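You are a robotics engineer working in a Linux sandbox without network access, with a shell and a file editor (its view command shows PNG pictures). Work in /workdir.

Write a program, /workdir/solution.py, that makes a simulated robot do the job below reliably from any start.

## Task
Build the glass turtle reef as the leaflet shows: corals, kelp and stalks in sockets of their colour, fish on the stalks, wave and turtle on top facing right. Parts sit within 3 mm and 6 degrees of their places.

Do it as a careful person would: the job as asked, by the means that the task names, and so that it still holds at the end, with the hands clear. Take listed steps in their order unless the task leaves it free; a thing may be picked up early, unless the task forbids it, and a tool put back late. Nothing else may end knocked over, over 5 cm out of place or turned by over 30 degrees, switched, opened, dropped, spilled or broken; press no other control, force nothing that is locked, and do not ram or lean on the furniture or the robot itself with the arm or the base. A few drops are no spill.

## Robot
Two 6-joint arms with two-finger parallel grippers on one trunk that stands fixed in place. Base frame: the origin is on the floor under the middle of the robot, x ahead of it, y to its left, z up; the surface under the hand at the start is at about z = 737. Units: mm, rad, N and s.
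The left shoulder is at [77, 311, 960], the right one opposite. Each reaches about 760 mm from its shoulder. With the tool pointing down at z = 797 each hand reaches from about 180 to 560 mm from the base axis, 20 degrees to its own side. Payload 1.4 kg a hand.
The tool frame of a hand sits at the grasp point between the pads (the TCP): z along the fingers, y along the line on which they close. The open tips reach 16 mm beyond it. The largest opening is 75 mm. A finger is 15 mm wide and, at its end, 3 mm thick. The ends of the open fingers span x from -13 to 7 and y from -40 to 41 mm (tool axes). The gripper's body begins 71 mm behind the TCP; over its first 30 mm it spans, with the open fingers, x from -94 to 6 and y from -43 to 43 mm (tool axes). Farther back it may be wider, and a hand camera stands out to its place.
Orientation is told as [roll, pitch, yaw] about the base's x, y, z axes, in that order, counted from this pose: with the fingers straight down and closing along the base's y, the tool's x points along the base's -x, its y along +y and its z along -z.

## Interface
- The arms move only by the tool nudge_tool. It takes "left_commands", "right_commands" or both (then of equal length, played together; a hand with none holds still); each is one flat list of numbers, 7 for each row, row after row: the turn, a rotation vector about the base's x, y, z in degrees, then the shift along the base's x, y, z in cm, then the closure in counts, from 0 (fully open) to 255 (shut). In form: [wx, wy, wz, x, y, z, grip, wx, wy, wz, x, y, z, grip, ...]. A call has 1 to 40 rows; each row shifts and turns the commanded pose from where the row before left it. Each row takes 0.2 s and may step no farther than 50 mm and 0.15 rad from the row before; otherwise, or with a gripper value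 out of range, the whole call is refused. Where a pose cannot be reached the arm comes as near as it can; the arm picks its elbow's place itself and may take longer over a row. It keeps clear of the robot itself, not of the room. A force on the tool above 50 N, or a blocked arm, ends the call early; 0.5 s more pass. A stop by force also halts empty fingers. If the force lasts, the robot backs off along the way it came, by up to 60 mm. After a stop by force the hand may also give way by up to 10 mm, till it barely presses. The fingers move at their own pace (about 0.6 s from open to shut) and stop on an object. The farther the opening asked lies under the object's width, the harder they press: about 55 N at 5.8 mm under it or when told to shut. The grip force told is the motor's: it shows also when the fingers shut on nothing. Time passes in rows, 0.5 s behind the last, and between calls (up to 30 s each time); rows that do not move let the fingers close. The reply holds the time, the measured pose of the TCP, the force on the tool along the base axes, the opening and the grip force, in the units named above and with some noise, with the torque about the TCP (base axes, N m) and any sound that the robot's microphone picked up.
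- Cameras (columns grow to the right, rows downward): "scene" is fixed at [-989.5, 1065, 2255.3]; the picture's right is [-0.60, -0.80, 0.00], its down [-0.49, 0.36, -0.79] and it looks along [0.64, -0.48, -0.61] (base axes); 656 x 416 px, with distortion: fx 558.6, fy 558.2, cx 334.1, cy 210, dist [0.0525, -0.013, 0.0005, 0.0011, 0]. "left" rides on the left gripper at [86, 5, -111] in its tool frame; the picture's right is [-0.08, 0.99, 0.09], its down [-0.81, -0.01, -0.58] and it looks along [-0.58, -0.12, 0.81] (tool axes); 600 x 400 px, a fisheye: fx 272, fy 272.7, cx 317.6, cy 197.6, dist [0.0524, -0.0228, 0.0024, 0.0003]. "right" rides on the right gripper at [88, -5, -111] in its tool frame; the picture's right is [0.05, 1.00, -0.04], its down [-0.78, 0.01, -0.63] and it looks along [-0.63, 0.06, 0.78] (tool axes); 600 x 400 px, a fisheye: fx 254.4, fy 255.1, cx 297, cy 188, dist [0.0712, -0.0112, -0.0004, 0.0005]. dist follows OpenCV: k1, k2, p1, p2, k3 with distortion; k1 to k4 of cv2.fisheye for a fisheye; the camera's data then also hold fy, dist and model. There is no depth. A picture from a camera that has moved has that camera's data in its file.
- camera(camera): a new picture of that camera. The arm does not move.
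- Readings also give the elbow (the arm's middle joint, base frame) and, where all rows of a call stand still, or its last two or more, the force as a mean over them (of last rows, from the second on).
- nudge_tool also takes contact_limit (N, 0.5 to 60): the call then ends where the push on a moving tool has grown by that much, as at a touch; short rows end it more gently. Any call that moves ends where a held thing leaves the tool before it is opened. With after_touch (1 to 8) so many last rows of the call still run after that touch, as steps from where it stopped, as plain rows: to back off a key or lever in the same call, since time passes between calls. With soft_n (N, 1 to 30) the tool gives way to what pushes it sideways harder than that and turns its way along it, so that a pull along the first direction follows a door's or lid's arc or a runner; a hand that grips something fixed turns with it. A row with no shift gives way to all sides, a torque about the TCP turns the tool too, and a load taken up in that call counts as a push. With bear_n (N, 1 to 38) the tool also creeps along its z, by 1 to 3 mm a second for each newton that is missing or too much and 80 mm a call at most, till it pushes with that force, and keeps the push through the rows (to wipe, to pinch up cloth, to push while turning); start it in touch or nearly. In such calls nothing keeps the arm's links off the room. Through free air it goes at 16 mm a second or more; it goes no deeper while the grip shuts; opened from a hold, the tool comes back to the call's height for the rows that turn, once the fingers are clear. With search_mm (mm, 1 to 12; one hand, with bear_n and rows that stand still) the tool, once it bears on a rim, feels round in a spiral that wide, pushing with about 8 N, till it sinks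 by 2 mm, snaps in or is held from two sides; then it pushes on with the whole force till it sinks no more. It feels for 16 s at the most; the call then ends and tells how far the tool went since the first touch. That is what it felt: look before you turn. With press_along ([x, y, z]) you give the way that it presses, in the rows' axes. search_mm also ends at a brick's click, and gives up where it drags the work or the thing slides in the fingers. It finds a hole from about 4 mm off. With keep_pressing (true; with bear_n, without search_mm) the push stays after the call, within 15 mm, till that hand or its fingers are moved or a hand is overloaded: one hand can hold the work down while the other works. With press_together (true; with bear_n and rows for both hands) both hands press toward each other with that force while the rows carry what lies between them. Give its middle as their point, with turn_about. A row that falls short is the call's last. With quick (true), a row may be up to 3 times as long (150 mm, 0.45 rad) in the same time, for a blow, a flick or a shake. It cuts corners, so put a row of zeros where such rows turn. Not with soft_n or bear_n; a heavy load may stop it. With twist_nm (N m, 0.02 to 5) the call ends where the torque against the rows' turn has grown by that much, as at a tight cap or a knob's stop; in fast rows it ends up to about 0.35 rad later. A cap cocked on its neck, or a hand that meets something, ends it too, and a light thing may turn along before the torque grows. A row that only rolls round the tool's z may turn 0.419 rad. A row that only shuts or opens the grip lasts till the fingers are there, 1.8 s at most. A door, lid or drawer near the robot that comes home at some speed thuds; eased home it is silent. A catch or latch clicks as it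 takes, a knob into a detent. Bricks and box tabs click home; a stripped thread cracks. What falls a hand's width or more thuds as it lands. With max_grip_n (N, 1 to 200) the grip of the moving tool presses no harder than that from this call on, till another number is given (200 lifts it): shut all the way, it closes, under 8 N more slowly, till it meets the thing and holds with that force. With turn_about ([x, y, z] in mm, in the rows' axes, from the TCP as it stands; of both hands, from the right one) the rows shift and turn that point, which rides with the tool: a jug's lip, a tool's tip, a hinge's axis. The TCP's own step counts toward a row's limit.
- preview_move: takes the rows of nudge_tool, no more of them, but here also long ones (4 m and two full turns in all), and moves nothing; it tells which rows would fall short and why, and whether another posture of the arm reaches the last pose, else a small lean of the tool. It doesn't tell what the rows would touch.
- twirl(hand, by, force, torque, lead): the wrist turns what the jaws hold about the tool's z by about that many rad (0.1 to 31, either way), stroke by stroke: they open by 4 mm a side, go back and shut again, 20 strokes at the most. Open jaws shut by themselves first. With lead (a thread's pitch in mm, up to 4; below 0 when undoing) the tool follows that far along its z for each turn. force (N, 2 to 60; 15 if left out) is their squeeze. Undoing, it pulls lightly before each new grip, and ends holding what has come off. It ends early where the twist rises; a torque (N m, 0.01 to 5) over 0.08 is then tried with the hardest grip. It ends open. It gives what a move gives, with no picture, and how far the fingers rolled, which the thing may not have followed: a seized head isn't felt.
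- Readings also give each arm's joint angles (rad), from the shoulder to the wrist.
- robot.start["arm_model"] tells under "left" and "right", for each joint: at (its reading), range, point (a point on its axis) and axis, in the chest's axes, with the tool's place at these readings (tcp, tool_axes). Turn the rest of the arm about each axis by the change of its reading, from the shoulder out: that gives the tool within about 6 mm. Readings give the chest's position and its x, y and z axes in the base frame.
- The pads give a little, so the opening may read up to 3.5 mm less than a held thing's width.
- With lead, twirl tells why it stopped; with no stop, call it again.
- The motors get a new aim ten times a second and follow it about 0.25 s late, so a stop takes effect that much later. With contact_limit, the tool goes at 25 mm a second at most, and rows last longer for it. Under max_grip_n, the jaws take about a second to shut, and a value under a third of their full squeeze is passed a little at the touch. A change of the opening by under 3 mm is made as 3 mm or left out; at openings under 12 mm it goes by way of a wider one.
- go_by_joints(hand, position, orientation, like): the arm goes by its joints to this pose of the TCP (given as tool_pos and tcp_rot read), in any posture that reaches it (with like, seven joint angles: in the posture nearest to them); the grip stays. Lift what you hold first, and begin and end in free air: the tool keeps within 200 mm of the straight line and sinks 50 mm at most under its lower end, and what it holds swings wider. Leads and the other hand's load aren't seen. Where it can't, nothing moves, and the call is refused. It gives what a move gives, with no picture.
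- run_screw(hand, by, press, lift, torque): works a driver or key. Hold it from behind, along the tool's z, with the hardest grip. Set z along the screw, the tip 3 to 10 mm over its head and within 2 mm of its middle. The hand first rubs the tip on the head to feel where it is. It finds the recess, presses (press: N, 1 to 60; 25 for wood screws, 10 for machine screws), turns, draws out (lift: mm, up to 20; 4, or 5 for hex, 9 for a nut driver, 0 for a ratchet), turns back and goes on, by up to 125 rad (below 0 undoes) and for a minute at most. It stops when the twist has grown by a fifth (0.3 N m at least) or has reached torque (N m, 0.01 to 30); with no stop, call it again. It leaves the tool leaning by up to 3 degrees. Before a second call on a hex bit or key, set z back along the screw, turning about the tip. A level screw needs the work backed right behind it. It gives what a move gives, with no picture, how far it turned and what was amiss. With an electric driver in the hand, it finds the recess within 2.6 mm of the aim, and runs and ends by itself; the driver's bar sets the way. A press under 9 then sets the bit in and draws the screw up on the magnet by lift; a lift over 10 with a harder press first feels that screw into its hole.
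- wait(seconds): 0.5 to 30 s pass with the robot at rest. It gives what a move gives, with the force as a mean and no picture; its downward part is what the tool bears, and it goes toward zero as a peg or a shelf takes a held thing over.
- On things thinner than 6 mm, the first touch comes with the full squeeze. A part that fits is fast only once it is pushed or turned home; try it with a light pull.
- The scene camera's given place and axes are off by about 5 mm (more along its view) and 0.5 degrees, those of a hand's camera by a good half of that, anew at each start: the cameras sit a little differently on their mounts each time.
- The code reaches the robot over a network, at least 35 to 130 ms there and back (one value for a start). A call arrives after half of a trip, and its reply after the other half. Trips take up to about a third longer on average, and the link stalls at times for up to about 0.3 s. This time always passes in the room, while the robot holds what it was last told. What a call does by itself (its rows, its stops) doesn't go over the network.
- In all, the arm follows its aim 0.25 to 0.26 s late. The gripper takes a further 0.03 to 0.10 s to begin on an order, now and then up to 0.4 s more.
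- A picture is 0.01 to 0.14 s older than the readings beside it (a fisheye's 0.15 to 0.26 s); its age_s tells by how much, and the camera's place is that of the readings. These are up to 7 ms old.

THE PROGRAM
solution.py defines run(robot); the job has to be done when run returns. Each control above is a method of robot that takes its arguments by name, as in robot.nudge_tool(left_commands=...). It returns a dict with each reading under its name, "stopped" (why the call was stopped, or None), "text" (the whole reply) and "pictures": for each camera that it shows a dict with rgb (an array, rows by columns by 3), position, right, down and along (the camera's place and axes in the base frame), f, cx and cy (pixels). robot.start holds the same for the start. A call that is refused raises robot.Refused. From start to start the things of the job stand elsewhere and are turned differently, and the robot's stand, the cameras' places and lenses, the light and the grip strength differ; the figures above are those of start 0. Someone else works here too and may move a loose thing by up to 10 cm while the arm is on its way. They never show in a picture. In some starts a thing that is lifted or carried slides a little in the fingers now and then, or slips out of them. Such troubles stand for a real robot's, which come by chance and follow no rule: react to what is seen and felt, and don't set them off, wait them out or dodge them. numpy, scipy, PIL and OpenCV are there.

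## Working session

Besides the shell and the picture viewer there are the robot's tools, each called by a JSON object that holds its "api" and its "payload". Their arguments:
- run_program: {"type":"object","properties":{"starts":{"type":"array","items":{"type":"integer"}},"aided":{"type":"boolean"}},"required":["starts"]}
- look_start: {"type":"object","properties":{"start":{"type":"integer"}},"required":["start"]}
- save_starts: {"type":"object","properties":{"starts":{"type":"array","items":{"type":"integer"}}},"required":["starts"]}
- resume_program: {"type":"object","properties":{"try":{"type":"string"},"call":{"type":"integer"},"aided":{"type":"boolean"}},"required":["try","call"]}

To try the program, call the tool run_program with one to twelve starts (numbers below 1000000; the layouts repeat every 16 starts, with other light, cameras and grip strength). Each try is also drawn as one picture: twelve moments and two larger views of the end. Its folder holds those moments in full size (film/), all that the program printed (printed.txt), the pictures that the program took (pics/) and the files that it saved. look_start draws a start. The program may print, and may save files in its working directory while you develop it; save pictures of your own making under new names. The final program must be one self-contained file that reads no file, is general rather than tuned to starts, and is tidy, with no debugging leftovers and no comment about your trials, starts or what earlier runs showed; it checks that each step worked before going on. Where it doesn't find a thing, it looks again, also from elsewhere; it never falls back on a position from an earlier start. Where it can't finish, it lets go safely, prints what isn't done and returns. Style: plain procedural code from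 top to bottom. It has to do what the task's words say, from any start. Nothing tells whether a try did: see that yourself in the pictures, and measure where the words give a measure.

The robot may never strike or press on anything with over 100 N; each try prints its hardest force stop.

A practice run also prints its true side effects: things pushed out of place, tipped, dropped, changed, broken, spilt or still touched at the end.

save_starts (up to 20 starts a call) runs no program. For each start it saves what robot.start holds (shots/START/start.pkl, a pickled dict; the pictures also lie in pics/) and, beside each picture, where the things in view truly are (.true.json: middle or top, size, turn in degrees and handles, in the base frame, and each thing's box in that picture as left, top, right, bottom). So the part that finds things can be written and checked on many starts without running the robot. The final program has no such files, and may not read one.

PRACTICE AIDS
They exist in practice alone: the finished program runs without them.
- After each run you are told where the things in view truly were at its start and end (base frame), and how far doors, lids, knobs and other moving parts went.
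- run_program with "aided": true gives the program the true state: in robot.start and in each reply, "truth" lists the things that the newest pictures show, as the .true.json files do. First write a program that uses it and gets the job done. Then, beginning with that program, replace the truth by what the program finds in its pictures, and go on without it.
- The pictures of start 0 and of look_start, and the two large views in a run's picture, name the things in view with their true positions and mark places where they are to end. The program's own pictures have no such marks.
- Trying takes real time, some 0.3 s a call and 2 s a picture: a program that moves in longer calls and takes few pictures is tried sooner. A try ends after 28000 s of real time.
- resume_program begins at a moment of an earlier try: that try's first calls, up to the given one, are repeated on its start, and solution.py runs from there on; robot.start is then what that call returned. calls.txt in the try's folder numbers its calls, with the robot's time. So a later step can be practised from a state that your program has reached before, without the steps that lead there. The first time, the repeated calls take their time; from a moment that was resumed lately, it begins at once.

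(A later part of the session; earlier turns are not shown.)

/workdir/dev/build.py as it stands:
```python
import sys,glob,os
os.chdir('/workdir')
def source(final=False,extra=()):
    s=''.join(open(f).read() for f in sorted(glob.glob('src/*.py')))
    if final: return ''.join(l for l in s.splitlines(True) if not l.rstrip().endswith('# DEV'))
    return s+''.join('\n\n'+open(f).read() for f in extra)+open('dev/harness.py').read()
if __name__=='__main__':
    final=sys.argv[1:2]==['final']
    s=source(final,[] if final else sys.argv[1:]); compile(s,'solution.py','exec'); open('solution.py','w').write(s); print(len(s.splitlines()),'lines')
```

```bash
cd /workdir && grep -n '"X"\|X' dev/st | head -3; grep -E "reach|stopped" runs/040_start333/notes.txt | head -5 | cut -c1-260; awk '/PLAN 18/{f=1} f' runs/040_start365/notes.txt | grep -E "^\[(5[7-9]|6[0-9]|7[0-3])\]|search|CONFIRM|PLAN" | head -42 | cut -c1-190
```

```text
2:# one word per step: step@firstcall:events  (T take, t bad take, H held, h bad held, number taps, c failed confirm, S search, D dropped, X stopped, I inf plan, r no route)
22:        elif e=='move' and re.search('[a-z]{4} [a-z]{2}',r.split('gap')[1]): ch='X'
[1]  move left 1 at [-229.62  311.39  118.91] lag [17.7 -0.2 29.3] 0.1 F [-0.1, 0.1, 0.3] gap 19.6 0.1  {'left hand out of reach, approached as far as the arm can': "row 1 (row 1: the arm would meet the robot's body; short by 32.0 mm and 0.0 rad)"}
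[2]  move left 1 at [-229.62  311.39  118.91] lag [18.  0. 14.] 0.0 F [0.7, -0.4, -0.7] gap 19.6 0.1  {'left hand out of reach, approached as far as the arm can': "row 1 (row 1: the arm would meet the robot's body; short by 23.0 mm and 0.0 rad)"}
[10]  move right 1 at [-229.84 -314.8   118.61] lag [18.  0. 30.] 0.0 F [-0.8, -0.1, 0.0] gap 19.6 0.1  {'right hand out of reach, approached as far as the arm can': "row 1 (row 1: the arm would meet the robot's body; short by 34.0 mm and 0.0 rad)"}
[11]  move right 1 at [-229.45 -314.48  118.92] lag [17.6 -0.5 13.7] 0.3 F [-0.3, 0.0, -0.9] gap 19.6 0.1  {'right hand out of reach, approached as far as the arm can': "row 1 (row 1: the arm would meet the robot's body; short by 21.0 mm and 0.0 rad)"}
[126]  move left 1 at [-177.46   21.44   34.45] lag [3.76 0.32 2.86] 7.2 F [-1.1, 1.0, -2.0] gap 32.2 35.4  {'left hand out of reach, approached as far as the arm can': 'row 1 (row 1: the arm would meet the other arm; short by 3.0 mm and 0.052 rad)'}
[48] PLAN 18 wave 15.9 [-214.02  113.25   -0.9 ] ['right', 31.62, None, '']
[57] look left 75/107  [ 0.08 -0.13 -0.02  0.34  0.44  0.54] 
[57] CONFIRM wave 3 share 0.67 [-0.48  1.98  0.64 -0.83 -0.44 -0.94]
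[57]    guess 1.0 0.30 [-0.23 -0.97  0.11]
[57]    guess 0.9 0.22 [-0.24 -0.8   0.55]
[57]    guess 0.9 0.29 [0.49 0.85 0.21]
[57]    guess 0.9 0.45 [-0.27 -0.95  0.17]
[57]    guess 0.8 0.26 [-0.52 -0.84 -0.13]
[57]    guess 0.7 0.42 [0.95 0.25 0.16]
[57]    guess 0.7 0.63 [-0.14 -0.97  0.22]
[57]    guess 0.7 0.20 [-0.35  0.78 -0.53]
[57]    guess 0.7 0.27 [-0.5  -0.86 -0.09]
[57]    guess 0.6 0.29 [ 0.06  1.   -0.06]
[57] search wave [-225.2   65.5   17.7] share 0.63 [-214.57  113.03   -1.77] up [-0.14 -0.97  0.22] x [ 0.99 -0.13  0.04]
[57] PLAN 18 wave 15.9 [-214.85  112.8    -1.84] ['right', 31.62, None, '']
[59] route left 3 3.9 33 [5 5] [41.42 60.  ]
[60]  move left 33 at [-85.09 455.08 299.89] lag [-1.04  0.71 -1.37] 0.7 F [-0.3, 0.9, 1.7] gap 34.5 0.0  
[62] route right 1 1.2 12 [5 5] [60. 60.]
[63]  move right 15 at [-197.83   40.12   70.68] lag [-0.65 -0.04 -1.72] 0.3 F [0.5, -2.0, 0.4] gap 40.9 0.0  
[64] look right 58/108 S [-1.15 -0.91 -1.49  6.75  1.68  6.65] 
[64] CONFIRM wave 1 share 0.47 [ 0.15 -0.13 -5.14 -0.03 -0.93  0.12]
[66]  move right 2 at [-204.86   36.23   68.4 ] lag [-1.95  1.83  0.37] 0.8 F [1.0, 2.1, -0.6] gap 40.9 0.0  
[67]  move right 9 at [-210.43   24.57   33.44] lag [ 3.38  3.94 -8.42] 1.5 F [0.5, 3.3, 11.3] gap 40.9 0.1  
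[68]  move right 2 at [-210.36   24.49   32.52] lag [  5.5    6.76 -10.05] 2.2 F [-0.3, 0.3, 13.0] gap 41.2 0.8  
[69]  move right 2 at [-210.37   24.53   32.02] lag [  7.71   9.49 -12.09] 3.0 F [0.1, 0.7, 14.7] gap 41.2 0.9  
[70]  move right 2 at [-210.47   24.77   31.51] lag [ 10.03  12.01 -14.12] 3.8 F [-0.2, 0.7, 16.2] gap 41.2 0.9  
[71]  move right 2 at [-210.07   24.98   30.8 ] lag [ 11.85  14.53 -15.95] 4.6 F [-0.5, -0.4, 18.1] gap 41.2 2.0  
[72]  move right 12 at [-205.32   35.61   72.85] lag [-1.63  1.48  1.15] 0.4 F [0.7, 0.3, -1.3] gap 40.9 0.1  
[72] FAILED wave right
[72] PLAN 18 wave 16.1 [-214.88  111.88   -1.72] ['left', 31.62, None, '']
[73] route left 0 1.7 17 [5 5] [60.   34.93]
[83] CONFIRM wave 3 share 0.69 [-0.21 -1.21  4.64 -0.63  5.12 -0.64]
[83] search wave [-223.85   83.45   12.55] share 0.56 [-319.74   43.23   -5.42] up [0.89 0.4  0.23] x [ 0.    0.48 -0.88]
[83] PLAN 18 wave 16.1 [-215.51  116.99   -2.36] ['left', 31.62, None, '']
[89] CONFIRM wave 1 share 0.26 [-0.09  0.04  0.1  -0.06 -0.15  0.02]
[92] CONFIRM wave 2 share 0.85 [ 0.61 -0.02 -0.08  0.14  0.41  0.02]
[119] PLAN 18 wave 7.2 [-202.1   101.63   44.6 ] ['right', 21.624, None, array([ 38.43,  38.44, 229.06])]
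[132] CONFIRM wave 1 share 0.78 [-0.33 -0.42  0.76 -0.77 -0.82 -0.41]
[142] PLAN 18 wave 0.2 [ 35.65  34.58 215.18] [None, None, True, array([ 5.11,  0.  , 25.1 ])]
[172] CONFIRM wave 2 share 0.64 [ 0.05  0.08  0.2   0.24 -0.16 -0.3 ]
```

```bash
cd /workdir && python3 dev/build.py final && cp solution.py tmp/final_041.py && awk 'length>120' solution.py; grep -nE "DEV|note\(|checkpoint|open\(|pickle|imread" solution.py; python3 -c "import ast;ast.parse(open('solution.py').read())" && python3 -m pyflakes solution.py 2>/dev/null; grep -n -A24 "^def ease_out" solution.py; head -22 solution.py
```

```text
2204 lines
1054:def in_the_open(ground, points):
1094:                score = np.where(in_the_open(ground, points), support(views, maps, points), -2).mean(1)
1102:            fits.append((place, share * in_the_open(ground, points + EZ * DEPTHS[thing["kind"]]).mean()))
1822:def ease_out(hand):
1823-    """Threads what a hand holds out between the platform's lip and the mat's rim. False if it was clear already."""
1824-    load, heights = load_skin(hand), obstacles()[1]
1825-    points, from_lip = hand_skin(opening(hand), load), shifted(inverse(board_from_base()), -PLATFORM_LIP)
1826-    for k in range(50):
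1827-        if not ARM[hand]["held"] or apply(from_lip @ tool_now(hand), load)[:, 0].min() > (14 if k else 10):
1828-            break
1829-        steps = JOB["random"].uniform(-1, 1, (500, 6))
1830-        tried = nudged(tool_now(hand), steps * (0.04, 0.04, 0.04, 2.5, 2.5, 2.5)).astype(np.float32)
1831-        cloud, (ahead, _, above) = apply(tried, points), np.moveaxis(apply(from_lip @ tried, points), -1, 0)
1832-        ground = height_at(heights, cloud) - cloud[..., 2]
1833-        rim = 7 + np.minimum(cloud[..., 0] - MAT[0] * size(), -cloud[..., 2])
1834-        lip = 7 + np.min([5 - ahead, above + 1, PLATFORM[-1, 2] - PLATFORM_LIP[2] - above], 0)
1835-        squeeze = (5 * ground.max(1, initial=0, where=ground < 30)
1836-                   + (rim.max(1, initial=0) ** 2 + lip.max(1, initial=0) ** 2) / 2)
1837-        gain = (4 * ahead[:, -len(load):].min(1) + 1.5 * cloud[..., 2].min(1)
1838-                + 200 * np.minimum(motor_joints(hand, tried)[1], 0.05))
1839-        best = tried[(squeeze - gain + (steps ** 2).sum(1)).argmin()]
1840-        play(hand, [ARM[hand]["command"] @ inverse(tool_now(hand)) @ best], 0)
1841-    return k > 0
1842-
1843-
1844-def lift(hand, thing):
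1845-    """Raises a thing; one that lies at or under the edge of the robot's platform is first drawn away from there."""
1846-    for _ in range(2):
"""Builds the glass turtle reef.

The hand cameras find the board and the parts, and keep both arms calibrated against the board. In the leaflet's
order, each part is taken, measured in the fingers, turned over by way of a stand or the other hand if need be,
felt into its place and looked at again. A part that has slipped or been moved is searched for and taken anew.
"""
from functools import lru_cache
from itertools import islice

import cv2
import numpy as np
from scipy import ndimage
from scipy.linalg import block_diag
from scipy.optimize import linear_sum_assignment
from scipy.spatial import ConvexHull, cKDTree
from scipy.spatial.transform import Rotation

# ---------------------------------------------------------------- poses (4 x 4, mm)

HANDS = ("left", "right")
DOWN = np.diag([-1.0, 1.0, -1.0])
EX, EY, EZ = np.eye(3)
```

{"api": "run_program", "payload": {"starts": [413,414,415,416,417,418,419,420,421,422,423,424]}}

```text
start 413: the program ran to its end; ended at 1668 s after 995 calls; force stops 0; side effects: none; picture: runs/041_start413/film.png
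truly, at the start (base frame, mm): brain coral middle [365.0, -241.0, 786.0], turned 16.0 degrees; anemone middle [461.0, 211.0, 788.0], turned -102.0 degrees; tube sponge middle [326.0, 199.0, 790.0], turned -4.0 degrees; fish stalk middle [432.0, -235.0, 796.0], turned 166.0 degrees; staghorn coral middle [452.0, 314.0, 791.0], turned 12.0 degrees; kelp frond middle [394.0, 205.0, 802.0], turned -112.0 degrees; tube sponge middle [317.0, 302.0, 790.0], turned -28.0 degrees; fish stalk middle [423.0, -132.0, 796.0], turned 137.0 degrees; staghorn coral middle [384.0, 308.0, 791.0], turned -119.0 degrees; kelp frond middle [491.0, -127.0, 802.0], turned 5.0 degrees; tube sponge middle [428.0, -184.0, 790.0], turned -70.0 degrees; fish stalk middle [332.0, -132.0, 794.0], turned 82.0 degrees; staghorn coral middle [500.0, -229.0, 791.0], turned 108.0 degrees; anemone middle [389.0, 256.0, 788.0], turned 138.0 degrees; brain coral middle [321.0, 251.0, 786.0], turned -156.0 degrees; little fish middle [246.0, 283.0, 782.0], turned -85.0 degrees
truly, at the end (base frame, mm): brain coral middle [353.0, 13.0, 788.0], turned 92.0 degrees; anemone middle [364.0, -18.0, 790.0], turned 49.0 degrees; tube sponge middle [478.0, 9.0, 792.0], turned 26.0 degrees; fish stalk middle [398.0, 131.0, 799.0], turned -133.0 degrees; staghorn coral middle [471.0, 76.0, 793.0], turned -136.0 degrees; kelp frond middle [456.0, 106.0, 804.0], turned -171.0 degrees; tube sponge middle [431.0, 128.0, 792.0], turned -145.0 degrees; fish stalk middle [414.0, -60.0, 799.0], turned 132.0 degrees; staghorn coral middle [370.0, 111.0, 793.0], turned -75.0 degrees; kelp frond middle [468.0, -24.0, 804.0], turned 65.0 degrees; tube sponge middle [384.0, -46.0, 792.0], turned -128.0 degrees; fish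 stalk middle [478.0, 43.0, 799.0], turned 78.0 degrees; staghorn coral middle [447.0, -50.0, 793.0], turned -12.0 degrees; anemone middle [355.0, 82.0, 790.0], turned -10.0 degrees; brain coral middle [350.0, 48.0, 788.0], turned 114.0 degrees; little fish middle [478.0, 40.0, 835.0], turned 95.0 degrees
The reef is built.

start 414: the program ran to its end; ended at 1580 s after 911 calls; force stops 0; side effects: none; picture: runs/041_start414/film.png
truly, at the start (base frame, mm): brain coral middle [357.0, 156.0, 773.0], turned -96.0 degrees; anemone middle [489.0, 95.0, 776.0], turned 140.0 degrees; tube sponge middle [464.0, -245.0, 778.0], turned -11.0 degrees; fish stalk middle [389.0, -363.0, 781.0], turned -115.0 degrees; staghorn coral middle [496.0, 198.0, 779.0], turned -137.0 degrees; kelp frond middle [393.0, -292.0, 789.0], turned 118.0 degrees; tube sponge middle [421.0, 99.0, 778.0], turned 148.0 degrees; fish stalk middle [396.0, -240.0, 784.0], turned 25.0 degrees; staghorn coral middle [321.0, -338.0, 779.0], turned 4.0 degrees; kelp frond middle [353.0, 105.0, 789.0], turned -47.0 degrees; tube sponge middle [361.0, 207.0, 778.0], turned -117.0 degrees; fish stalk middle [306.0, -247.0, 781.0], turned -47.0 degrees; staghorn coral middle [457.0, -348.0, 779.0], turned 104.0 degrees; anemone middle [425.0, 151.0, 776.0], turned -79.0 degrees; brain coral middle [429.0, 202.0, 773.0], turned -98.0 degrees; little fish middle [287.0, 200.0, 770.0], turned -94.0 degrees
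truly, at the end (base frame, mm): brain coral middle [352.0, -49.0, 775.0], turned 175.0 degrees; anemone middle [355.0, -117.0, 778.0], turned -83.0 degrees; tube sponge middle [471.0, -108.0, 780.0], turned -165.0 degrees; fish stalk middle [413.0, 26.0, 787.0], turned -84.0 degrees; staghorn coral middle [382.0, 11.0, 781.0], turned -138.0 degrees; kelp frond middle [456.0, -139.0, 791.0], turned 180.0 degrees; tube sponge middle [371.0, -147.0, 780.0], turned -93.0 degrees; fish stalk middle [478.0, -75.0, 787.0], turned -50.0 degrees; staghorn coral middle [432.0, -162.0, 781.0], turned 5.0 degrees; kelp frond middle [466.0, -8.0, 791.0], turned -123.0 degrees; tube sponge middle [443.0, 18.0, 780.0], turned 122.0 degrees; staghorn coral middle [476.0, -41.0, 781.0], turned -18.0 degrees; anemone middle [362.0, -17.0, 778.0], turned 131.0 degrees; brain coral middle [349.0, -83.0, 775.0], turned -173.0 degrees; little fish middle [416.0, 26.0, 822.0], turned 176.0 degrees; little fish middle [394.0, -166.0, 822.0], turned -3.0 degrees
The reef is built.

start 415: the program ran to its end; ended at 1950 s after 1144 calls; force stops 0; side effects: none; picture: runs/041_start415/film.png
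truly, at the start (base frame, mm): brain coral middle [436.0, 367.0, 773.0], turned -38.0 degrees; anemone middle [500.0, 423.0, 775.0], turned -21.0 degrees; tube sponge middle [439.0, 316.0, 777.0], turned 29.0 degrees; fish stalk middle [537.0, -120.0, 783.0], turned -167.0 degrees; staghorn coral middle [598.0, -13.0, 778.0], turned 177.0 degrees; kelp frond middle [470.0, -125.0, 788.0], turned 146.0 degrees; tube sponge middle [432.0, 419.0, 777.0], turned 116.0 degrees; fish stalk middle [530.0, -18.0, 783.0], turned -69.0 degrees; staghorn coral middle [503.0, 372.0, 778.0], turned -112.0 degrees; kelp frond middle [534.0, -69.0, 788.0], turned -107.0 degrees; tube sponge middle [567.0, 428.0, 777.0], turned 109.0 degrees; fish stalk middle [463.0, -22.0, 783.0], turned -75.0 degrees; staghorn coral middle [605.0, -115.0, 778.0], turned -99.0 degrees; anemone middle [574.0, 325.0, 775.0], turned 148.0 degrees; brain coral middle [507.0, 320.0, 773.0], turned 24.0 degrees; little fish middle [360.0, 401.0, 769.0], turned -86.0 degrees
truly, at the end (base frame, mm): brain coral middle [460.0, 165.0, 775.0], turned 36.0 degrees; anemone middle [466.0, 198.0, 777.0], turned -139.0 degrees; tube sponge middle [541.0, 244.0, 779.0], turned 179.0 degrees; fish stalk middle [522.0, 56.0, 786.0], turned -153.0 degrees; staghorn coral middle [481.0, 228.0, 780.0], turned -94.0 degrees; kelp frond middle [576.0, 91.0, 790.0], turned 175.0 degrees; tube sponge middle [493.0, 70.0, 779.0], turned -64.0 degrees; fish stalk middle [508.0, 248.0, 786.0], turned -72.0 degrees; staghorn coral middle [581.0, 190.0, 780.0], turned -81.0 degrees; kelp frond middle [567.0, 221.0, 790.0], turned -148.0 degrees; tube sponge middle [587.0, 124.0, 779.0], turned 19.0 degrees; fish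 stalk middle [588.0, 158.0, 786.0], turned -166.0 degrees; staghorn coral middle [555.0, 65.0, 780.0], turned -101.0 degrees; anemone middle [473.0, 98.0, 777.0], turned -60.0 degrees; brain coral middle [462.0, 130.0, 775.0], turned 98.0 degrees; little fish middle [588.0, 155.0, 821.0], turned 92.0 degrees
The reef is built.

start 416: the program ran to its end; ended at 1701 s after 1037 calls; force stops 0; side effects: none; picture: runs/041_start416/film.png
truly, at the start (base frame, mm): brain coral middle [543.0, 255.0, 775.0], turned 19.0 degrees; anemone middle [455.0, 339.0, 777.0], turned 86.0 degrees; tube sponge middle [618.0, -72.0, 779.0], turned -102.0 degrees; fish stalk middle [575.0, -186.0, 785.0], turned -113.0 degrees; staghorn coral middle [509.0, -201.0, 780.0], turned 2.0 degrees; kelp frond middle [401.0, 275.0, 791.0], turned -88.0 degrees; tube sponge middle [477.0, 240.0, 779.0], turned -75.0 degrees; fish stalk middle [536.0, -64.0, 782.0], turned 141.0 degrees; staghorn coral middle [640.0, -171.0, 780.0], turned 16.0 degrees; kelp frond middle [412.0, 225.0, 791.0], turned -92.0 degrees; tube sponge middle [389.0, 324.0, 779.0], turned 180.0 degrees; fish stalk middle [477.0, -78.0, 782.0], turned -108.0 degrees; staghorn coral middle [564.0, -137.0, 780.0], turned -42.0 degrees; anemone middle [466.0, 290.0, 777.0], turned 79.0 degrees; brain coral middle [520.0, 354.0, 775.0], turned -88.0 degrees; little fish middle [322.0, 296.0, 771.0], turned -77.0 degrees
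truly, at the end (base frame, mm): brain coral middle [455.0, 80.0, 777.0], turned -146.0 degrees; anemone middle [479.0, 17.0, 779.0], turned -63.0 degrees; tube sponge middle [502.0, -7.0, 781.0], turned -26.0 degrees; fish stalk middle [532.0, -17.0, 788.0], turned -110.0 degrees; staghorn coral middle [563.0, -3.0, 782.0], turned 2.0 degrees; kelp frond middle [551.0, 151.0, 793.0], turned 168.0 degrees; tube sponge middle [585.0, 59.0, 781.0], turned -75.0 degrees; staghorn coral middle [466.0, 145.0, 782.0], turned 77.0 degrees; kelp frond middle [580.0, 26.0, 793.0], turned -97.0 degrees; tube sponge middle [523.0, 169.0, 781.0], turned -119.0 degrees; fish stalk middle [581.0, 92.0, 788.0], turned -13.0 degrees; staghorn coral middle [570.0, 124.0, 782.0], turned -72.0 degrees; anemone middle [456.0, 114.0, 779.0], turned -40.0 degrees; brain coral middle [463.0, 47.0, 777.0], turned -166.0 degrees; little fish middle [582.0, 89.0, 823.0], turned 101.0 degrees; little fish middle [529.0, -18.0, 823.0], turned 15.0 degrees
The reef is built.

start 417: the program ran to its end; ended at 1477 s after 886 calls; force stops 0; side effects: none; picture: runs/041_start417/film.png
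truly, at the start (base frame, mm): brain coral middle [506.0, -209.0, 781.0], turned 161.0 degrees; anemone middle [501.0, 212.0, 783.0], turned 122.0 degrees; tube sponge middle [505.0, -112.0, 785.0], turned -31.0 degrees; fish stalk middle [444.0, -231.0, 788.0], turned 149.0 degrees; staghorn coral middle [437.0, 210.0, 786.0], turned -123.0 degrees; kelp frond middle [371.0, 308.0, 796.0], turned 36.0 degrees; tube sponge middle [372.0, 259.0, 785.0], turned 69.0 degrees; fish stalk middle [438.0, -87.0, 788.0], turned 49.0 degrees; staghorn coral middle [500.0, 309.0, 786.0], turned -28.0 degrees; kelp frond middle [372.0, 210.0, 796.0], turned 154.0 degrees; tube sponge middle [441.0, -162.0, 785.0], turned 26.0 degrees; fish stalk middle [376.0, -113.0, 791.0], turned 30.0 degrees; staghorn coral middle [436.0, 309.0, 786.0], turned 160.0 degrees; anemone middle [436.0, 260.0, 783.0], turned 40.0 degrees; brain coral middle [377.0, -211.0, 781.0], turned 28.0 degrees; little fish middle [302.0, 295.0, 778.0], turned -89.0 degrees
truly, at the end (base frame, mm): brain coral middle [384.0, 32.0, 783.0], turned -166.0 degrees; anemone middle [391.0, 96.0, 785.0], turned -89.0 degrees; tube sponge middle [466.0, 135.0, 787.0], turned -32.0 degrees; staghorn coral middle [501.0, 82.0, 788.0], turned 96.0 degrees; kelp frond middle [488.0, 113.0, 798.0], turned -22.0 degrees; tube sponge middle [502.0, 19.0, 787.0], turned 23.0 degrees; fish stalk middle [436.0, -42.0, 794.0], turned 57.0 degrees; staghorn coral middle [407.0, 124.0, 788.0], turned -43.0 degrees; kelp frond middle [490.0, -12.0, 798.0], turned 170.0 degrees; tube sponge middle [409.0, -26.0, 787.0], turned -35.0 degrees; fish stalk middle [505.0, 51.0, 794.0], turned 27.0 degrees; staghorn coral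 middle [468.0, -35.0, 788.0], turned 55.0 degrees; anemone middle [392.0, 0.0, 785.0], turned -107.0 degrees; brain coral middle [384.0, 65.0, 783.0], turned 102.0 degrees; little fish middle [505.0, 47.0, 828.0], turned 90.0 degrees; little fish middle [433.0, -42.0, 828.0], turned 0.0 degrees
The reef is built.

start 418: the program ran to its end; ended at 1424 s after 833 calls; force stops 0; side effects: none; picture: runs/041_start418/film.png
truly, at the start (base frame, mm): brain coral middle [428.0, 260.0, 772.0], turned 163.0 degrees; anemone middle [366.0, 207.0, 775.0], turned 127.0 degrees; tube sponge middle [518.0, -162.0, 776.0], turned 33.0 degrees; fish stalk middle [458.0, -265.0, 783.0], turned -36.0 degrees; staghorn coral middle [499.0, 165.0, 777.0], turned 74.0 degrees; kelp frond middle [363.0, 256.0, 788.0], turned 123.0 degrees; tube sponge middle [523.0, -261.0, 776.0], turned -147.0 degrees; fish stalk middle [453.0, -166.0, 783.0], turned 146.0 degrees; staghorn coral middle [494.0, 264.0, 777.0], turned 168.0 degrees; kelp frond middle [434.0, 161.0, 788.0], turned 128.0 degrees; tube sponge middle [369.0, 157.0, 776.0], turned -121.0 degrees; fish stalk middle [366.0, -175.0, 780.0], turned -95.0 degrees; staghorn coral middle [455.0, -216.0, 777.0], turned 144.0 degrees; anemone middle [431.0, 211.0, 775.0], turned -92.0 degrees; brain coral middle [393.0, -268.0, 772.0], turned 16.0 degrees; little fish middle [294.0, 240.0, 769.0], turned -87.0 degrees
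truly, at the end (base frame, mm): brain coral middle [386.0, 11.0, 774.0], turned 75.0 degrees; anemone middle [398.0, -54.0, 776.0], turned -23.0 degrees; tube sponge middle [508.0, -30.0, 778.0], turned 30.0 degrees; fish stalk middle [445.0, -95.0, 785.0], turned 37.0 degrees; staghorn coral middle [504.0, 34.0, 779.0], turned -150.0 degrees; kelp frond middle [490.0, 64.0, 790.0], turned 63.0 degrees; tube sponge middle [416.0, -79.0, 778.0], turned 93.0 degrees; fish stalk middle [510.0, 2.0, 785.0], turned 144.0 degrees; staghorn coral middle [408.0, 71.0, 779.0], turned 168.0 degrees; kelp frond middle [497.0, -62.0, 790.0], turned 126.0 degrees; tube sponge middle [466.0, 87.0, 778.0], turned 87.0 degrees; fish stalk middle [435.0, 90.0, 785.0], turned -98.0 degrees; staghorn coral middle [476.0, -87.0, 779.0], turned -159.0 degrees; anemone middle [392.0, 43.0, 776.0], turned 148.0 degrees; brain coral middle [389.0, -22.0, 774.0], turned 93.0 degrees; little fish middle [437.0, 90.0, 819.0], turned -178.0 degrees
The reef is built.

start 419: the program ran to its end; ended at 1861 s after 1072 calls; force stops 0; side effects: none; picture: runs/041_start419/film.png
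truly, at the start (base frame, mm): brain coral middle [394.0, -201.0, 783.0], turned 62.0 degrees; anemone middle [378.0, 282.0, 785.0], turned 31.0 degrees; tube sponge middle [380.0, 231.0, 787.0], turned -138.0 degrees; fish stalk middle [461.0, -199.0, 793.0], turned -167.0 degrees; staghorn coral middle [376.0, 332.0, 788.0], turned 24.0 degrees; kelp frond middle [512.0, 236.0, 798.0], turned -22.0 degrees; tube sponge middle [443.0, 334.0, 787.0], turned -27.0 degrees; fish stalk middle [441.0, -79.0, 790.0], turned 140.0 degrees; staghorn coral middle [446.0, 233.0, 788.0], turned 92.0 degrees; kelp frond middle [509.0, 336.0, 798.0], turned -169.0 degrees; tube sponge middle [459.0, -149.0, 787.0], turned 21.0 degrees; fish stalk middle [391.0, -101.0, 793.0], turned 98.0 degrees; staghorn coral middle [524.0, -97.0, 788.0], turned -171.0 degrees; anemone middle [444.0, 284.0, 785.0], turned 102.0 degrees; brain coral middle [527.0, -197.0, 783.0], turned 169.0 degrees; little fish middle [305.0, 317.0, 779.0], turned -88.0 degrees
truly, at the end (base frame, mm): brain coral middle [396.0, 48.0, 785.0], turned -178.0 degrees; anemone middle [402.0, 115.0, 787.0], turned -89.0 degrees; tube sponge middle [516.0, 37.0, 789.0], turned -137.0 degrees; fish stalk middle [451.0, -27.0, 796.0], turned -167.0 degrees; staghorn coral middle [417.0, 143.0, 790.0], turned 66.0 degrees; kelp frond middle [505.0, 6.0, 800.0], turned 8.0 degrees; tube sponge middle [476.0, 156.0, 789.0], turned -179.0 degrees; fish stalk middle [445.0, 161.0, 796.0], turned 172.0 degrees; staghorn coral middle [514.0, 103.0, 790.0], turned -88.0 degrees; kelp frond middle [501.0, 134.0, 800.0], turned 131.0 degrees; tube sponge middle [423.0, -11.0, 789.0], turned -39.0 degrees; fish stalk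 middle [519.0, 70.0, 796.0], turned 141.0 degrees; staghorn coral middle [483.0, -19.0, 790.0], turned -5.0 degrees; anemone middle [405.0, 16.0, 787.0], turned -46.0 degrees; brain coral middle [395.0, 82.0, 785.0], turned -133.0 degrees; little fish middle [519.0, 67.0, 830.0], turned 89.0 degrees
The reef is built.

start 420: the program ran to its end; ended at 1784 s after 982 calls; force stops 0; side effects: none; picture: runs/041_start420/film.png
truly, at the start (base frame, mm): brain coral middle [524.0, 370.0, 769.0], turned -140.0 degrees; anemone middle [508.0, 468.0, 772.0], turned -20.0 degrees; tube sponge middle [581.0, 48.0, 773.0], turned -25.0 degrees; fish stalk middle [533.0, -60.0, 780.0], turned -120.0 degrees; staghorn coral middle [452.0, 408.0, 774.0], turned -110.0 degrees; kelp frond middle [387.0, 397.0, 785.0], turned 93.0 degrees; tube sponge middle [460.0, 359.0, 773.0], turned -24.0 degrees; fish stalk middle [516.0, 38.0, 780.0], turned 149.0 degrees; staghorn coral middle [525.0, -12.0, 774.0], turned 150.0 degrees; kelp frond middle [443.0, 456.0, 785.0], turned -103.0 degrees; tube sponge middle [469.0, -71.0, 773.0], turned -8.0 degrees; fish stalk middle [452.0, 48.0, 777.0], turned -100.0 degrees; staghorn coral middle [396.0, 348.0, 774.0], turned -110.0 degrees; anemone middle [379.0, 445.0, 772.0], turned -119.0 degrees; brain coral middle [597.0, -49.0, 769.0], turned -94.0 degrees; little fish middle [312.0, 421.0, 766.0], turned -80.0 degrees
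truly, at the end (base frame, mm): anemone middle [433.0, 237.0, 773.0], turned 129.0 degrees; tube sponge middle [472.0, 118.0, 775.0], turned -39.0 degrees; fish stalk middle [470.0, 289.0, 782.0], turned -91.0 degrees; staghorn coral middle [531.0, 118.0, 776.0], turned -111.0 degrees; kelp frond middle [527.0, 269.0, 786.0], turned 32.0 degrees; tube sponge middle [556.0, 178.0, 775.0], turned -24.0 degrees; fish stalk middle [501.0, 107.0, 782.0], turned 154.0 degrees; staghorn coral middle [445.0, 267.0, 776.0], turned 45.0 degrees; kelp frond middle [549.0, 146.0, 786.0], turned -57.0 degrees; tube sponge middle [502.0, 288.0, 775.0], turned -8.0 degrees; fish stalk middle [554.0, 210.0, 782.0], turned -84.0 degrees; staghorn coral middle [545.0, 241.0, 776.0], turned 129.0 degrees; anemone middle [450.0, 142.0, 773.0], turned 90.0 degrees; brain coral middle [431.0, 205.0, 771.0], turned -78.0 degrees; little fish middle [555.0, 207.0, 816.0], turned 103.0 degrees; little fish middle [498.0, 106.0, 816.0], turned 9.0 degrees
The reef is built.

start 421: the simulator could not run this start; take another

start 422: the program ran to its end; ended at 1618 s after 906 calls; force stops 0; side effects: none; picture: runs/041_start422/film.png
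truly, at the start (base frame, mm): brain coral middle [523.0, 110.0, 769.0], turned 65.0 degrees; anemone middle [459.0, 122.0, 771.0], turned -122.0 degrees; tube sponge middle [377.0, 37.0, 773.0], turned -145.0 degrees; fish stalk middle [364.0, -390.0, 779.0], turned 23.0 degrees; staghorn coral middle [300.0, -379.0, 774.0], turned -80.0 degrees; kelp frond middle [395.0, 134.0, 784.0], turned 79.0 degrees; tube sponge middle [441.0, 25.0, 773.0], turned 169.0 degrees; fish stalk middle [394.0, -277.0, 776.0], turned 101.0 degrees; staghorn coral middle [445.0, -306.0, 774.0], turned 148.0 degrees; kelp frond middle [386.0, 86.0, 784.0], turned 63.0 degrees; tube sponge middle [372.0, -343.0, 773.0], turned 146.0 degrees; fish stalk middle [318.0, -282.0, 779.0], turned -46.0 degrees; staghorn coral middle [505.0, 14.0, 774.0], turned -119.0 degrees; anemone middle [427.0, -402.0, 771.0], turned 0.0 degrees; brain coral middle [450.0, 74.0, 769.0], turned -94.0 degrees; little fish middle [324.0, 135.0, 765.0], turned -101.0 degrees
truly, at the end (base frame, mm): brain coral middle [354.0, -141.0, 771.0], turned -11.0 degrees; anemone middle [373.0, -79.0, 773.0], turned 121.0 degrees; tube sponge middle [466.0, -177.0, 775.0], turned -69.0 degrees; fish stalk middle [476.0, -146.0, 782.0], turned 118.0 degrees; staghorn coral middle [478.0, -114.0, 776.0], turned 9.0 degrees; kelp frond middle [471.0, -82.0, 786.0], turned 159.0 degrees; tube sponge middle [367.0, -202.0, 775.0], turned 106.0 degrees; fish stalk middle [425.0, -43.0, 782.0], turned 139.0 degrees; staghorn coral middle [423.0, -223.0, 776.0], turned -2.0 degrees; kelp frond middle [449.0, -204.0, 786.0], turned 123.0 degrees; tube sponge middle [454.0, -55.0, 775.0], turned -94.0 degrees; fish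 stalk middle [391.0, -224.0, 782.0], turned -44.0 degrees; staghorn coral middle [394.0, -55.0, 776.0], turned -148.0 degrees; anemone middle [356.0, -173.0, 773.0], turned -119.0 degrees; brain coral middle [360.0, -108.0, 771.0], turned 159.0 degrees; little fish middle [388.0, -224.0, 815.0], turned -9.0 degrees
The reef is built.

start 423: the program ran to its end; ended at 1536 s after 888 calls; force stops 0; side effects: none; picture: runs/041_start423/film.png
truly, at the start (base frame, mm): brain coral middle [439.0, -411.0, 774.0], turned 47.0 degrees; anemone middle [308.0, -387.0, 776.0], turned -118.0 degrees; tube sponge middle [518.0, 16.0, 778.0], turned -25.0 degrees; fish stalk middle [373.0, -399.0, 785.0], turned 175.0 degrees; staghorn coral middle [387.0, 40.0, 779.0], turned -65.0 degrees; kelp frond middle [471.0, 127.0, 790.0], turned 51.0 degrees; tube sponge middle [452.0, 27.0, 778.0], turned -33.0 degrees; fish stalk middle [392.0, -300.0, 785.0], turned -159.0 degrees; staghorn coral middle [405.0, 139.0, 779.0], turned -108.0 degrees; kelp frond middle [382.0, -350.0, 790.0], turned 82.0 degrees; tube sponge middle [396.0, 90.0, 778.0], turned -140.0 degrees; fish stalk middle [308.0, -271.0, 782.0], turned -78.0 degrees; staghorn coral middle [461.0, 78.0, 779.0], turned 105.0 degrees; anemone middle [536.0, 115.0, 776.0], turned 70.0 degrees; brain coral middle [457.0, -313.0, 774.0], turned -133.0 degrees; little fish middle [332.0, 140.0, 771.0], turned -100.0 degrees
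truly, at the end (base frame, mm): brain coral middle [369.0, -110.0, 776.0], turned 61.0 degrees; anemone middle [365.0, -177.0, 778.0], turned -118.0 degrees; tube sponge middle [376.0, -207.0, 780.0], turned -116.0 degrees; fish stalk middle [489.0, -148.0, 787.0], turned -73.0 degrees; staghorn coral middle [490.0, -115.0, 781.0], turned -66.0 degrees; kelp frond middle [484.0, -83.0, 792.0], turned -54.0 degrees; tube sponge middle [466.0, -55.0, 780.0], turned 175.0 degrees; fish stalk middle [401.0, -229.0, 787.0], turned -158.0 degrees; staghorn coral middle [404.0, -55.0, 781.0], turned -112.0 degrees; kelp frond middle [461.0, -209.0, 792.0], turned 142.0 degrees; tube sponge middle [478.0, -180.0, 780.0], turned 174.0 degrees; fish stalk middle [436.0, -43.0, 787.0], turned -122.0 degrees; staghorn coral middle [435.0, -228.0, 781.0], turned 75.0 degrees; anemone middle [383.0, -79.0, 778.0], turned -170.0 degrees; brain coral middle [363.0, -143.0, 776.0], turned -132.0 degrees; little fish middle [438.0, -43.0, 822.0], turned 173.0 degrees
The reef is built.

start 424: the program ran to its end; ended at 1472 s after 900 calls; force stops 0; side effects: none; picture: runs/041_start424/film.png
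truly, at the start (base frame, mm): brain coral middle [435.0, -325.0, 783.0], turned -108.0 degrees; anemone middle [626.0, 86.0, 785.0], turned 17.0 degrees; tube sponge middle [581.0, -244.0, 787.0], turned 162.0 degrees; fish stalk middle [501.0, -334.0, 793.0], turned 173.0 degrees; staghorn coral middle [567.0, -343.0, 788.0], turned -89.0 degrees; kelp frond middle [560.0, 95.0, 798.0], turned 44.0 degrees; tube sponge middle [508.0, 205.0, 787.0], turned -109.0 degrees; fish stalk middle [524.0, -211.0, 790.0], turned 165.0 degrees; staghorn coral middle [494.0, 105.0, 788.0], turned 6.0 degrees; kelp frond middle [501.0, 155.0, 798.0], turned 52.0 degrees; tube sponge middle [574.0, 196.0, 787.0], turned -169.0 degrees; fish stalk middle [438.0, -201.0, 790.0], turned 77.0 degrees; staghorn coral middle [508.0, -285.0, 788.0], turned 85.0 degrees; anemone middle [640.0, 186.0, 785.0], turned -145.0 degrees; brain coral middle [567.0, 146.0, 783.0], turned -176.0 degrees; little fish middle [436.0, 202.0, 779.0], turned -98.0 degrees
truly, at the end (base frame, mm): brain coral middle [479.0, -79.0, 784.0], turned -5.0 degrees; anemone middle [496.0, -14.0, 787.0], turned 33.0 degrees; tube sponge middle [596.0, -110.0, 788.0], turned 161.0 degrees; fish stalk middle [605.0, -78.0, 796.0], turned -118.0 degrees; staghorn coral middle [517.0, 11.0, 789.0], turned -28.0 degrees; kelp frond middle [581.0, -139.0, 800.0], turned 61.0 degrees; tube sponge middle [495.0, -142.0, 788.0], turned -171.0 degrees; fish stalk middle [548.0, 24.0, 796.0], turned 161.0 degrees; staghorn coral middle [606.0, -45.0, 789.0], turned -24.0 degrees; kelp frond middle [598.0, -13.0, 800.0], turned -9.0 degrees; tube sponge middle [578.0, 14.0, 788.0], turned 161.0 degrees; fish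 stalk middle [522.0, -162.0, 796.0], turned 25.0 degrees; staghorn coral middle [555.0, -160.0, 789.0], turned 101.0 degrees; anemone middle [483.0, -112.0, 787.0], turned 170.0 degrees; brain coral middle [484.0, -45.0, 784.0], turned 110.0 degrees; little fish middle [605.0, -81.0, 830.0], turned 86.0 degrees
The reef is built.
```

```bash
cd /workdir; cmp solution.py tmp/final_041.py && echo same; ls -d runs/041_*; for d in runs/041_*; do echo "== $d: $(wc -l < $d/calls.txt) calls; $(grep -ci -E 'left the tool|thud' $d/calls.txt) drop lines"; cat $d/printed.txt; done; head -c 1500 runs/041_start413/calls.txt; ls runs/041_start413
```

```text
same
runs/041_start413
runs/041_start414
runs/041_start415
runs/041_start416
runs/041_start417
runs/041_start418
runs/041_start419
runs/041_start420
runs/041_start422
runs/041_start423
runs/041_start424
== runs/041_start413: 995 calls; 0 drop lines
The reef is built.
== runs/041_start414: 911 calls; 0 drop lines
The reef is built.
== runs/041_start415: 1144 calls; 0 drop lines
The reef is built.
== runs/041_start416: 1037 calls; 0 drop lines
The reef is built.
== runs/041_start417: 886 calls; 0 drop lines
The reef is built.
== runs/041_start418: 833 calls; 0 drop lines
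The reef is built.
== runs/041_start419: 1072 calls; 0 drop lines
The reef is built.
== runs/041_start420: 982 calls; 0 drop lines
The reef is built.
== runs/041_start422: 906 calls; 0 drop lines
The reef is built.
== runs/041_start423: 888 calls; 0 drop lines
The reef is built.
== runs/041_start424: 900 calls; 0 drop lines
The reef is built.
1 1.4 s nudge_tool
2 2.2 s nudge_tool
3 3.0 s nudge_tool
4 3.8 s nudge_tool
5 4.6 s nudge_tool
6 5.4 s nudge_tool
7 6.2 s nudge_tool
8 7.0 s nudge_tool
9 9.4 s nudge_tool
10 10.7 s nudge_tool
11 11.5 s nudge_tool
12 12.2 s nudge_tool
13 13.1 s nudge_tool
14 13.8 s nudge_tool
15 14.6 s nudge_tool
16 15.4 s nudge_tool
17 16.2 s nudge_tool
18 18.6 s nudge_tool
19 18.7 s camera
20 20.7 s camera
21 22.9 s preview_move
22 26.5 s nudge_tool
23 27.0 s preview_move
24 29.2 s nudge_tool
25 29.3 s camera
26 29.9 s preview_move
27 33.7 s nudge_tool
28 33.8 s camera
29 34.6 s preview_move
30 39.4 s nudge_tool
31 39.5 s camera
32 40.2 s preview_move
33 44.4 s nudge_tool
34 44.5 s camera
35 45.1 s preview_move
36 50.7 s nudge_tool
37 51.2 s preview_move
38 55.2 s nudge_tool
39 55.2 s camera
40 55.9 s preview_move
41 60.5 s nudge_tool
42 60.6 s camera
43 61.6 s preview_move
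44 65.8 s nudge_tool
45 65.9 s camera
46 66.6 s preview_move
47 70.6 s nudge_tool
48 70.7 s camera
49 78.2 s preview_move
50 83.2 s nudge_tool
51 83.3 s camera
52 83.6 s preview_move
53 86.2 s nudge_tool
54 87.2 s nudge_tool
55 89.0 s nudge_tool
56 90.2 s nudge_tool
57 92.4 s nudge_tool
58 92.8 s preview_move
59 98.8 s nudge_tool
60 99.1 s preview_move
61 107.8 s nudge_tool
62 109.0 s nudge_tool
63 109.1 s camera
64 110.0 s preview_move
65 115.5 s nudge_tool
66 115.6 s camera
67 116.9 s nudge_tool
68 117.7 s nudge_tool
69 118.5 s nudge_tool
70 119.3 s nudge_tool
71 120.1 s nudge_tool
72 120.9 s nudge_tool
73 122.1 s nudgecalls.txt
film
film.png
pics
printed.txt
solution.py
```

View /workdir/runs/041_start413/film.png

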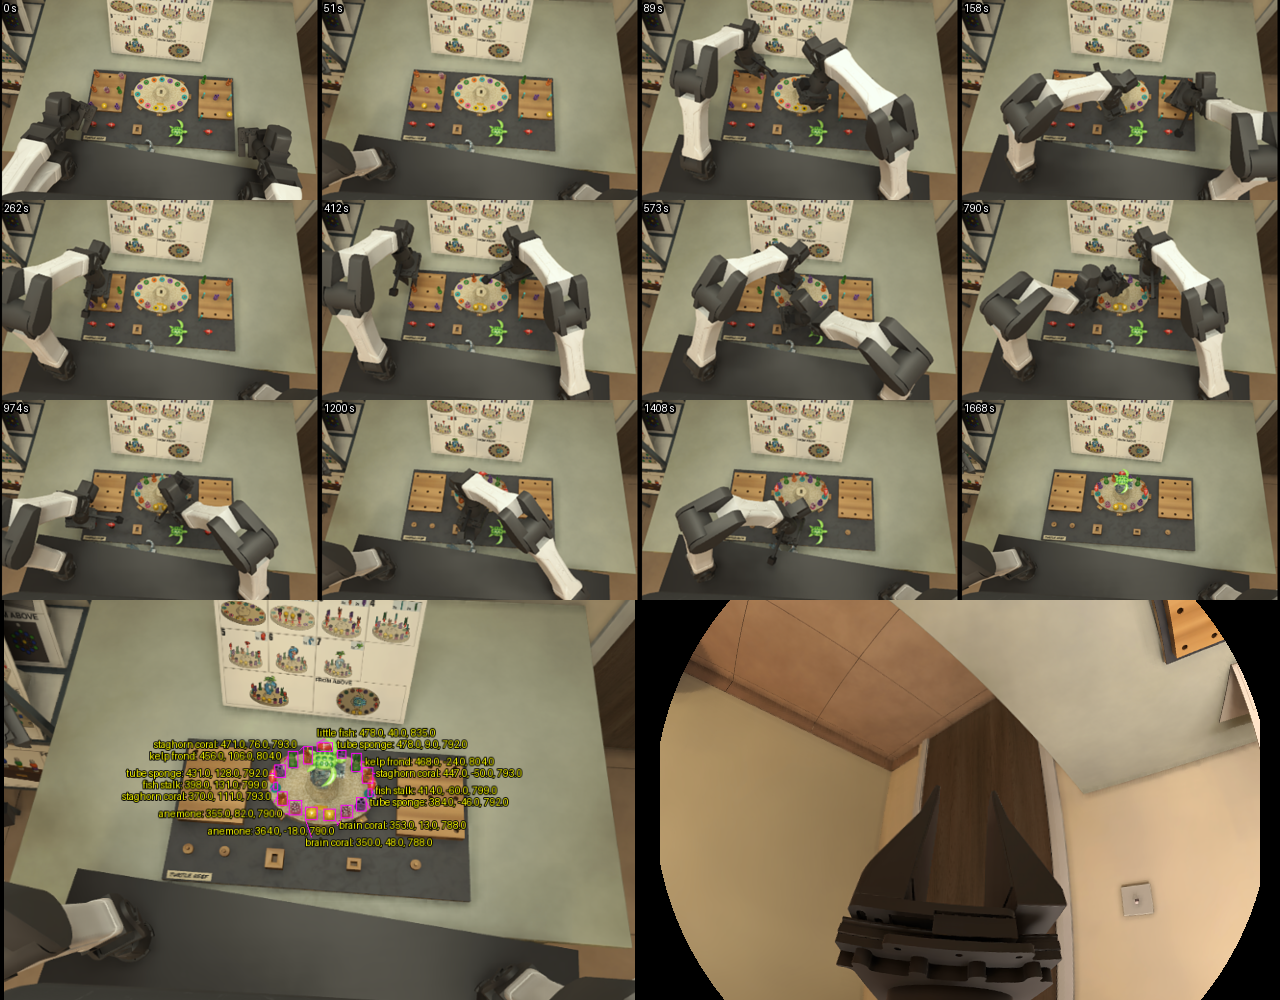

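```bash
cd /workdir; cat runs/041_*/calls.txt | cut -d' ' -f4- | sort | uniq -c; ls runs/041_start413/film; ls runs/041_start413/pics | tail -20; ls runs/041_start413/pics | wc -l; python3 -c "
from PIL import Image;import glob
for f in sorted(glob.glob('runs/041_start413/film/*'))[-3:]:
    try: print(f, Image.open(f).size)
    except Exception as e: print(f,e)
"; grep -n "^def " solution.py | tail -25
```

```text
   1751 camera
   6988 nudge_tool
   1815 preview_move
00_0s.png
01_51s.png
02_89s.png
03_158s.png
04_262s.png
05_412s.png
06_573s.png
07_790s.png
08_974s.png
09_1200s.png
10_1408s.png
11_1668s.png
946_right.json
946_right.png
950_left.json
950_left.png
953_right.json
953_right.png
957_right.json
957_right.png
962_right.json
962_right.png
975_right.json
975_right.png
978_left.json
978_left.png
981_left.json
981_left.png
995_left.json
995_left.png
996_right.json
996_right.png
318
runs/041_start413/film/09_1200s.png (640, 400)
runs/041_start413/film/10_1408s.png (640, 400)
runs/041_start413/film/11_1668s.png (640, 400)
1786:def take(hand, thing, hold, width):
1822:def ease_out(hand):
1844:def lift(hand, thing):
1855:def measure_held(hand, thing, spot):
1875:def steer(hand, thing, spot):
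1891:def lower(hand, thing, entry):
1910:def feel_in(hand, thing, entry):
1929:def put(hand, thing, place):
1952:def stand_upright(hand, thing, place, watchers):
1969:def creep(hand, tool, within):
1981:def rock_upright(fish, place):
2011:def entry_on(bearer, entry):
2018:def bearer_at(entry, thing):
2025:def pass_over(thing, move):
2033:def set_down(hand, entry=None):
2060:def entry_of(step):
2065:def steps_left():
2069:def misfit(thing, entry):
2079:def only_tipped(thing, entry):
2084:def make_move(thing, entry, move):
2102:def bring(things, entry, may_clear=True):
2133:def clear_round(thing, entry):
2148:def build_in(step):
2160:def check_reef():
2183:def run(robot):
```

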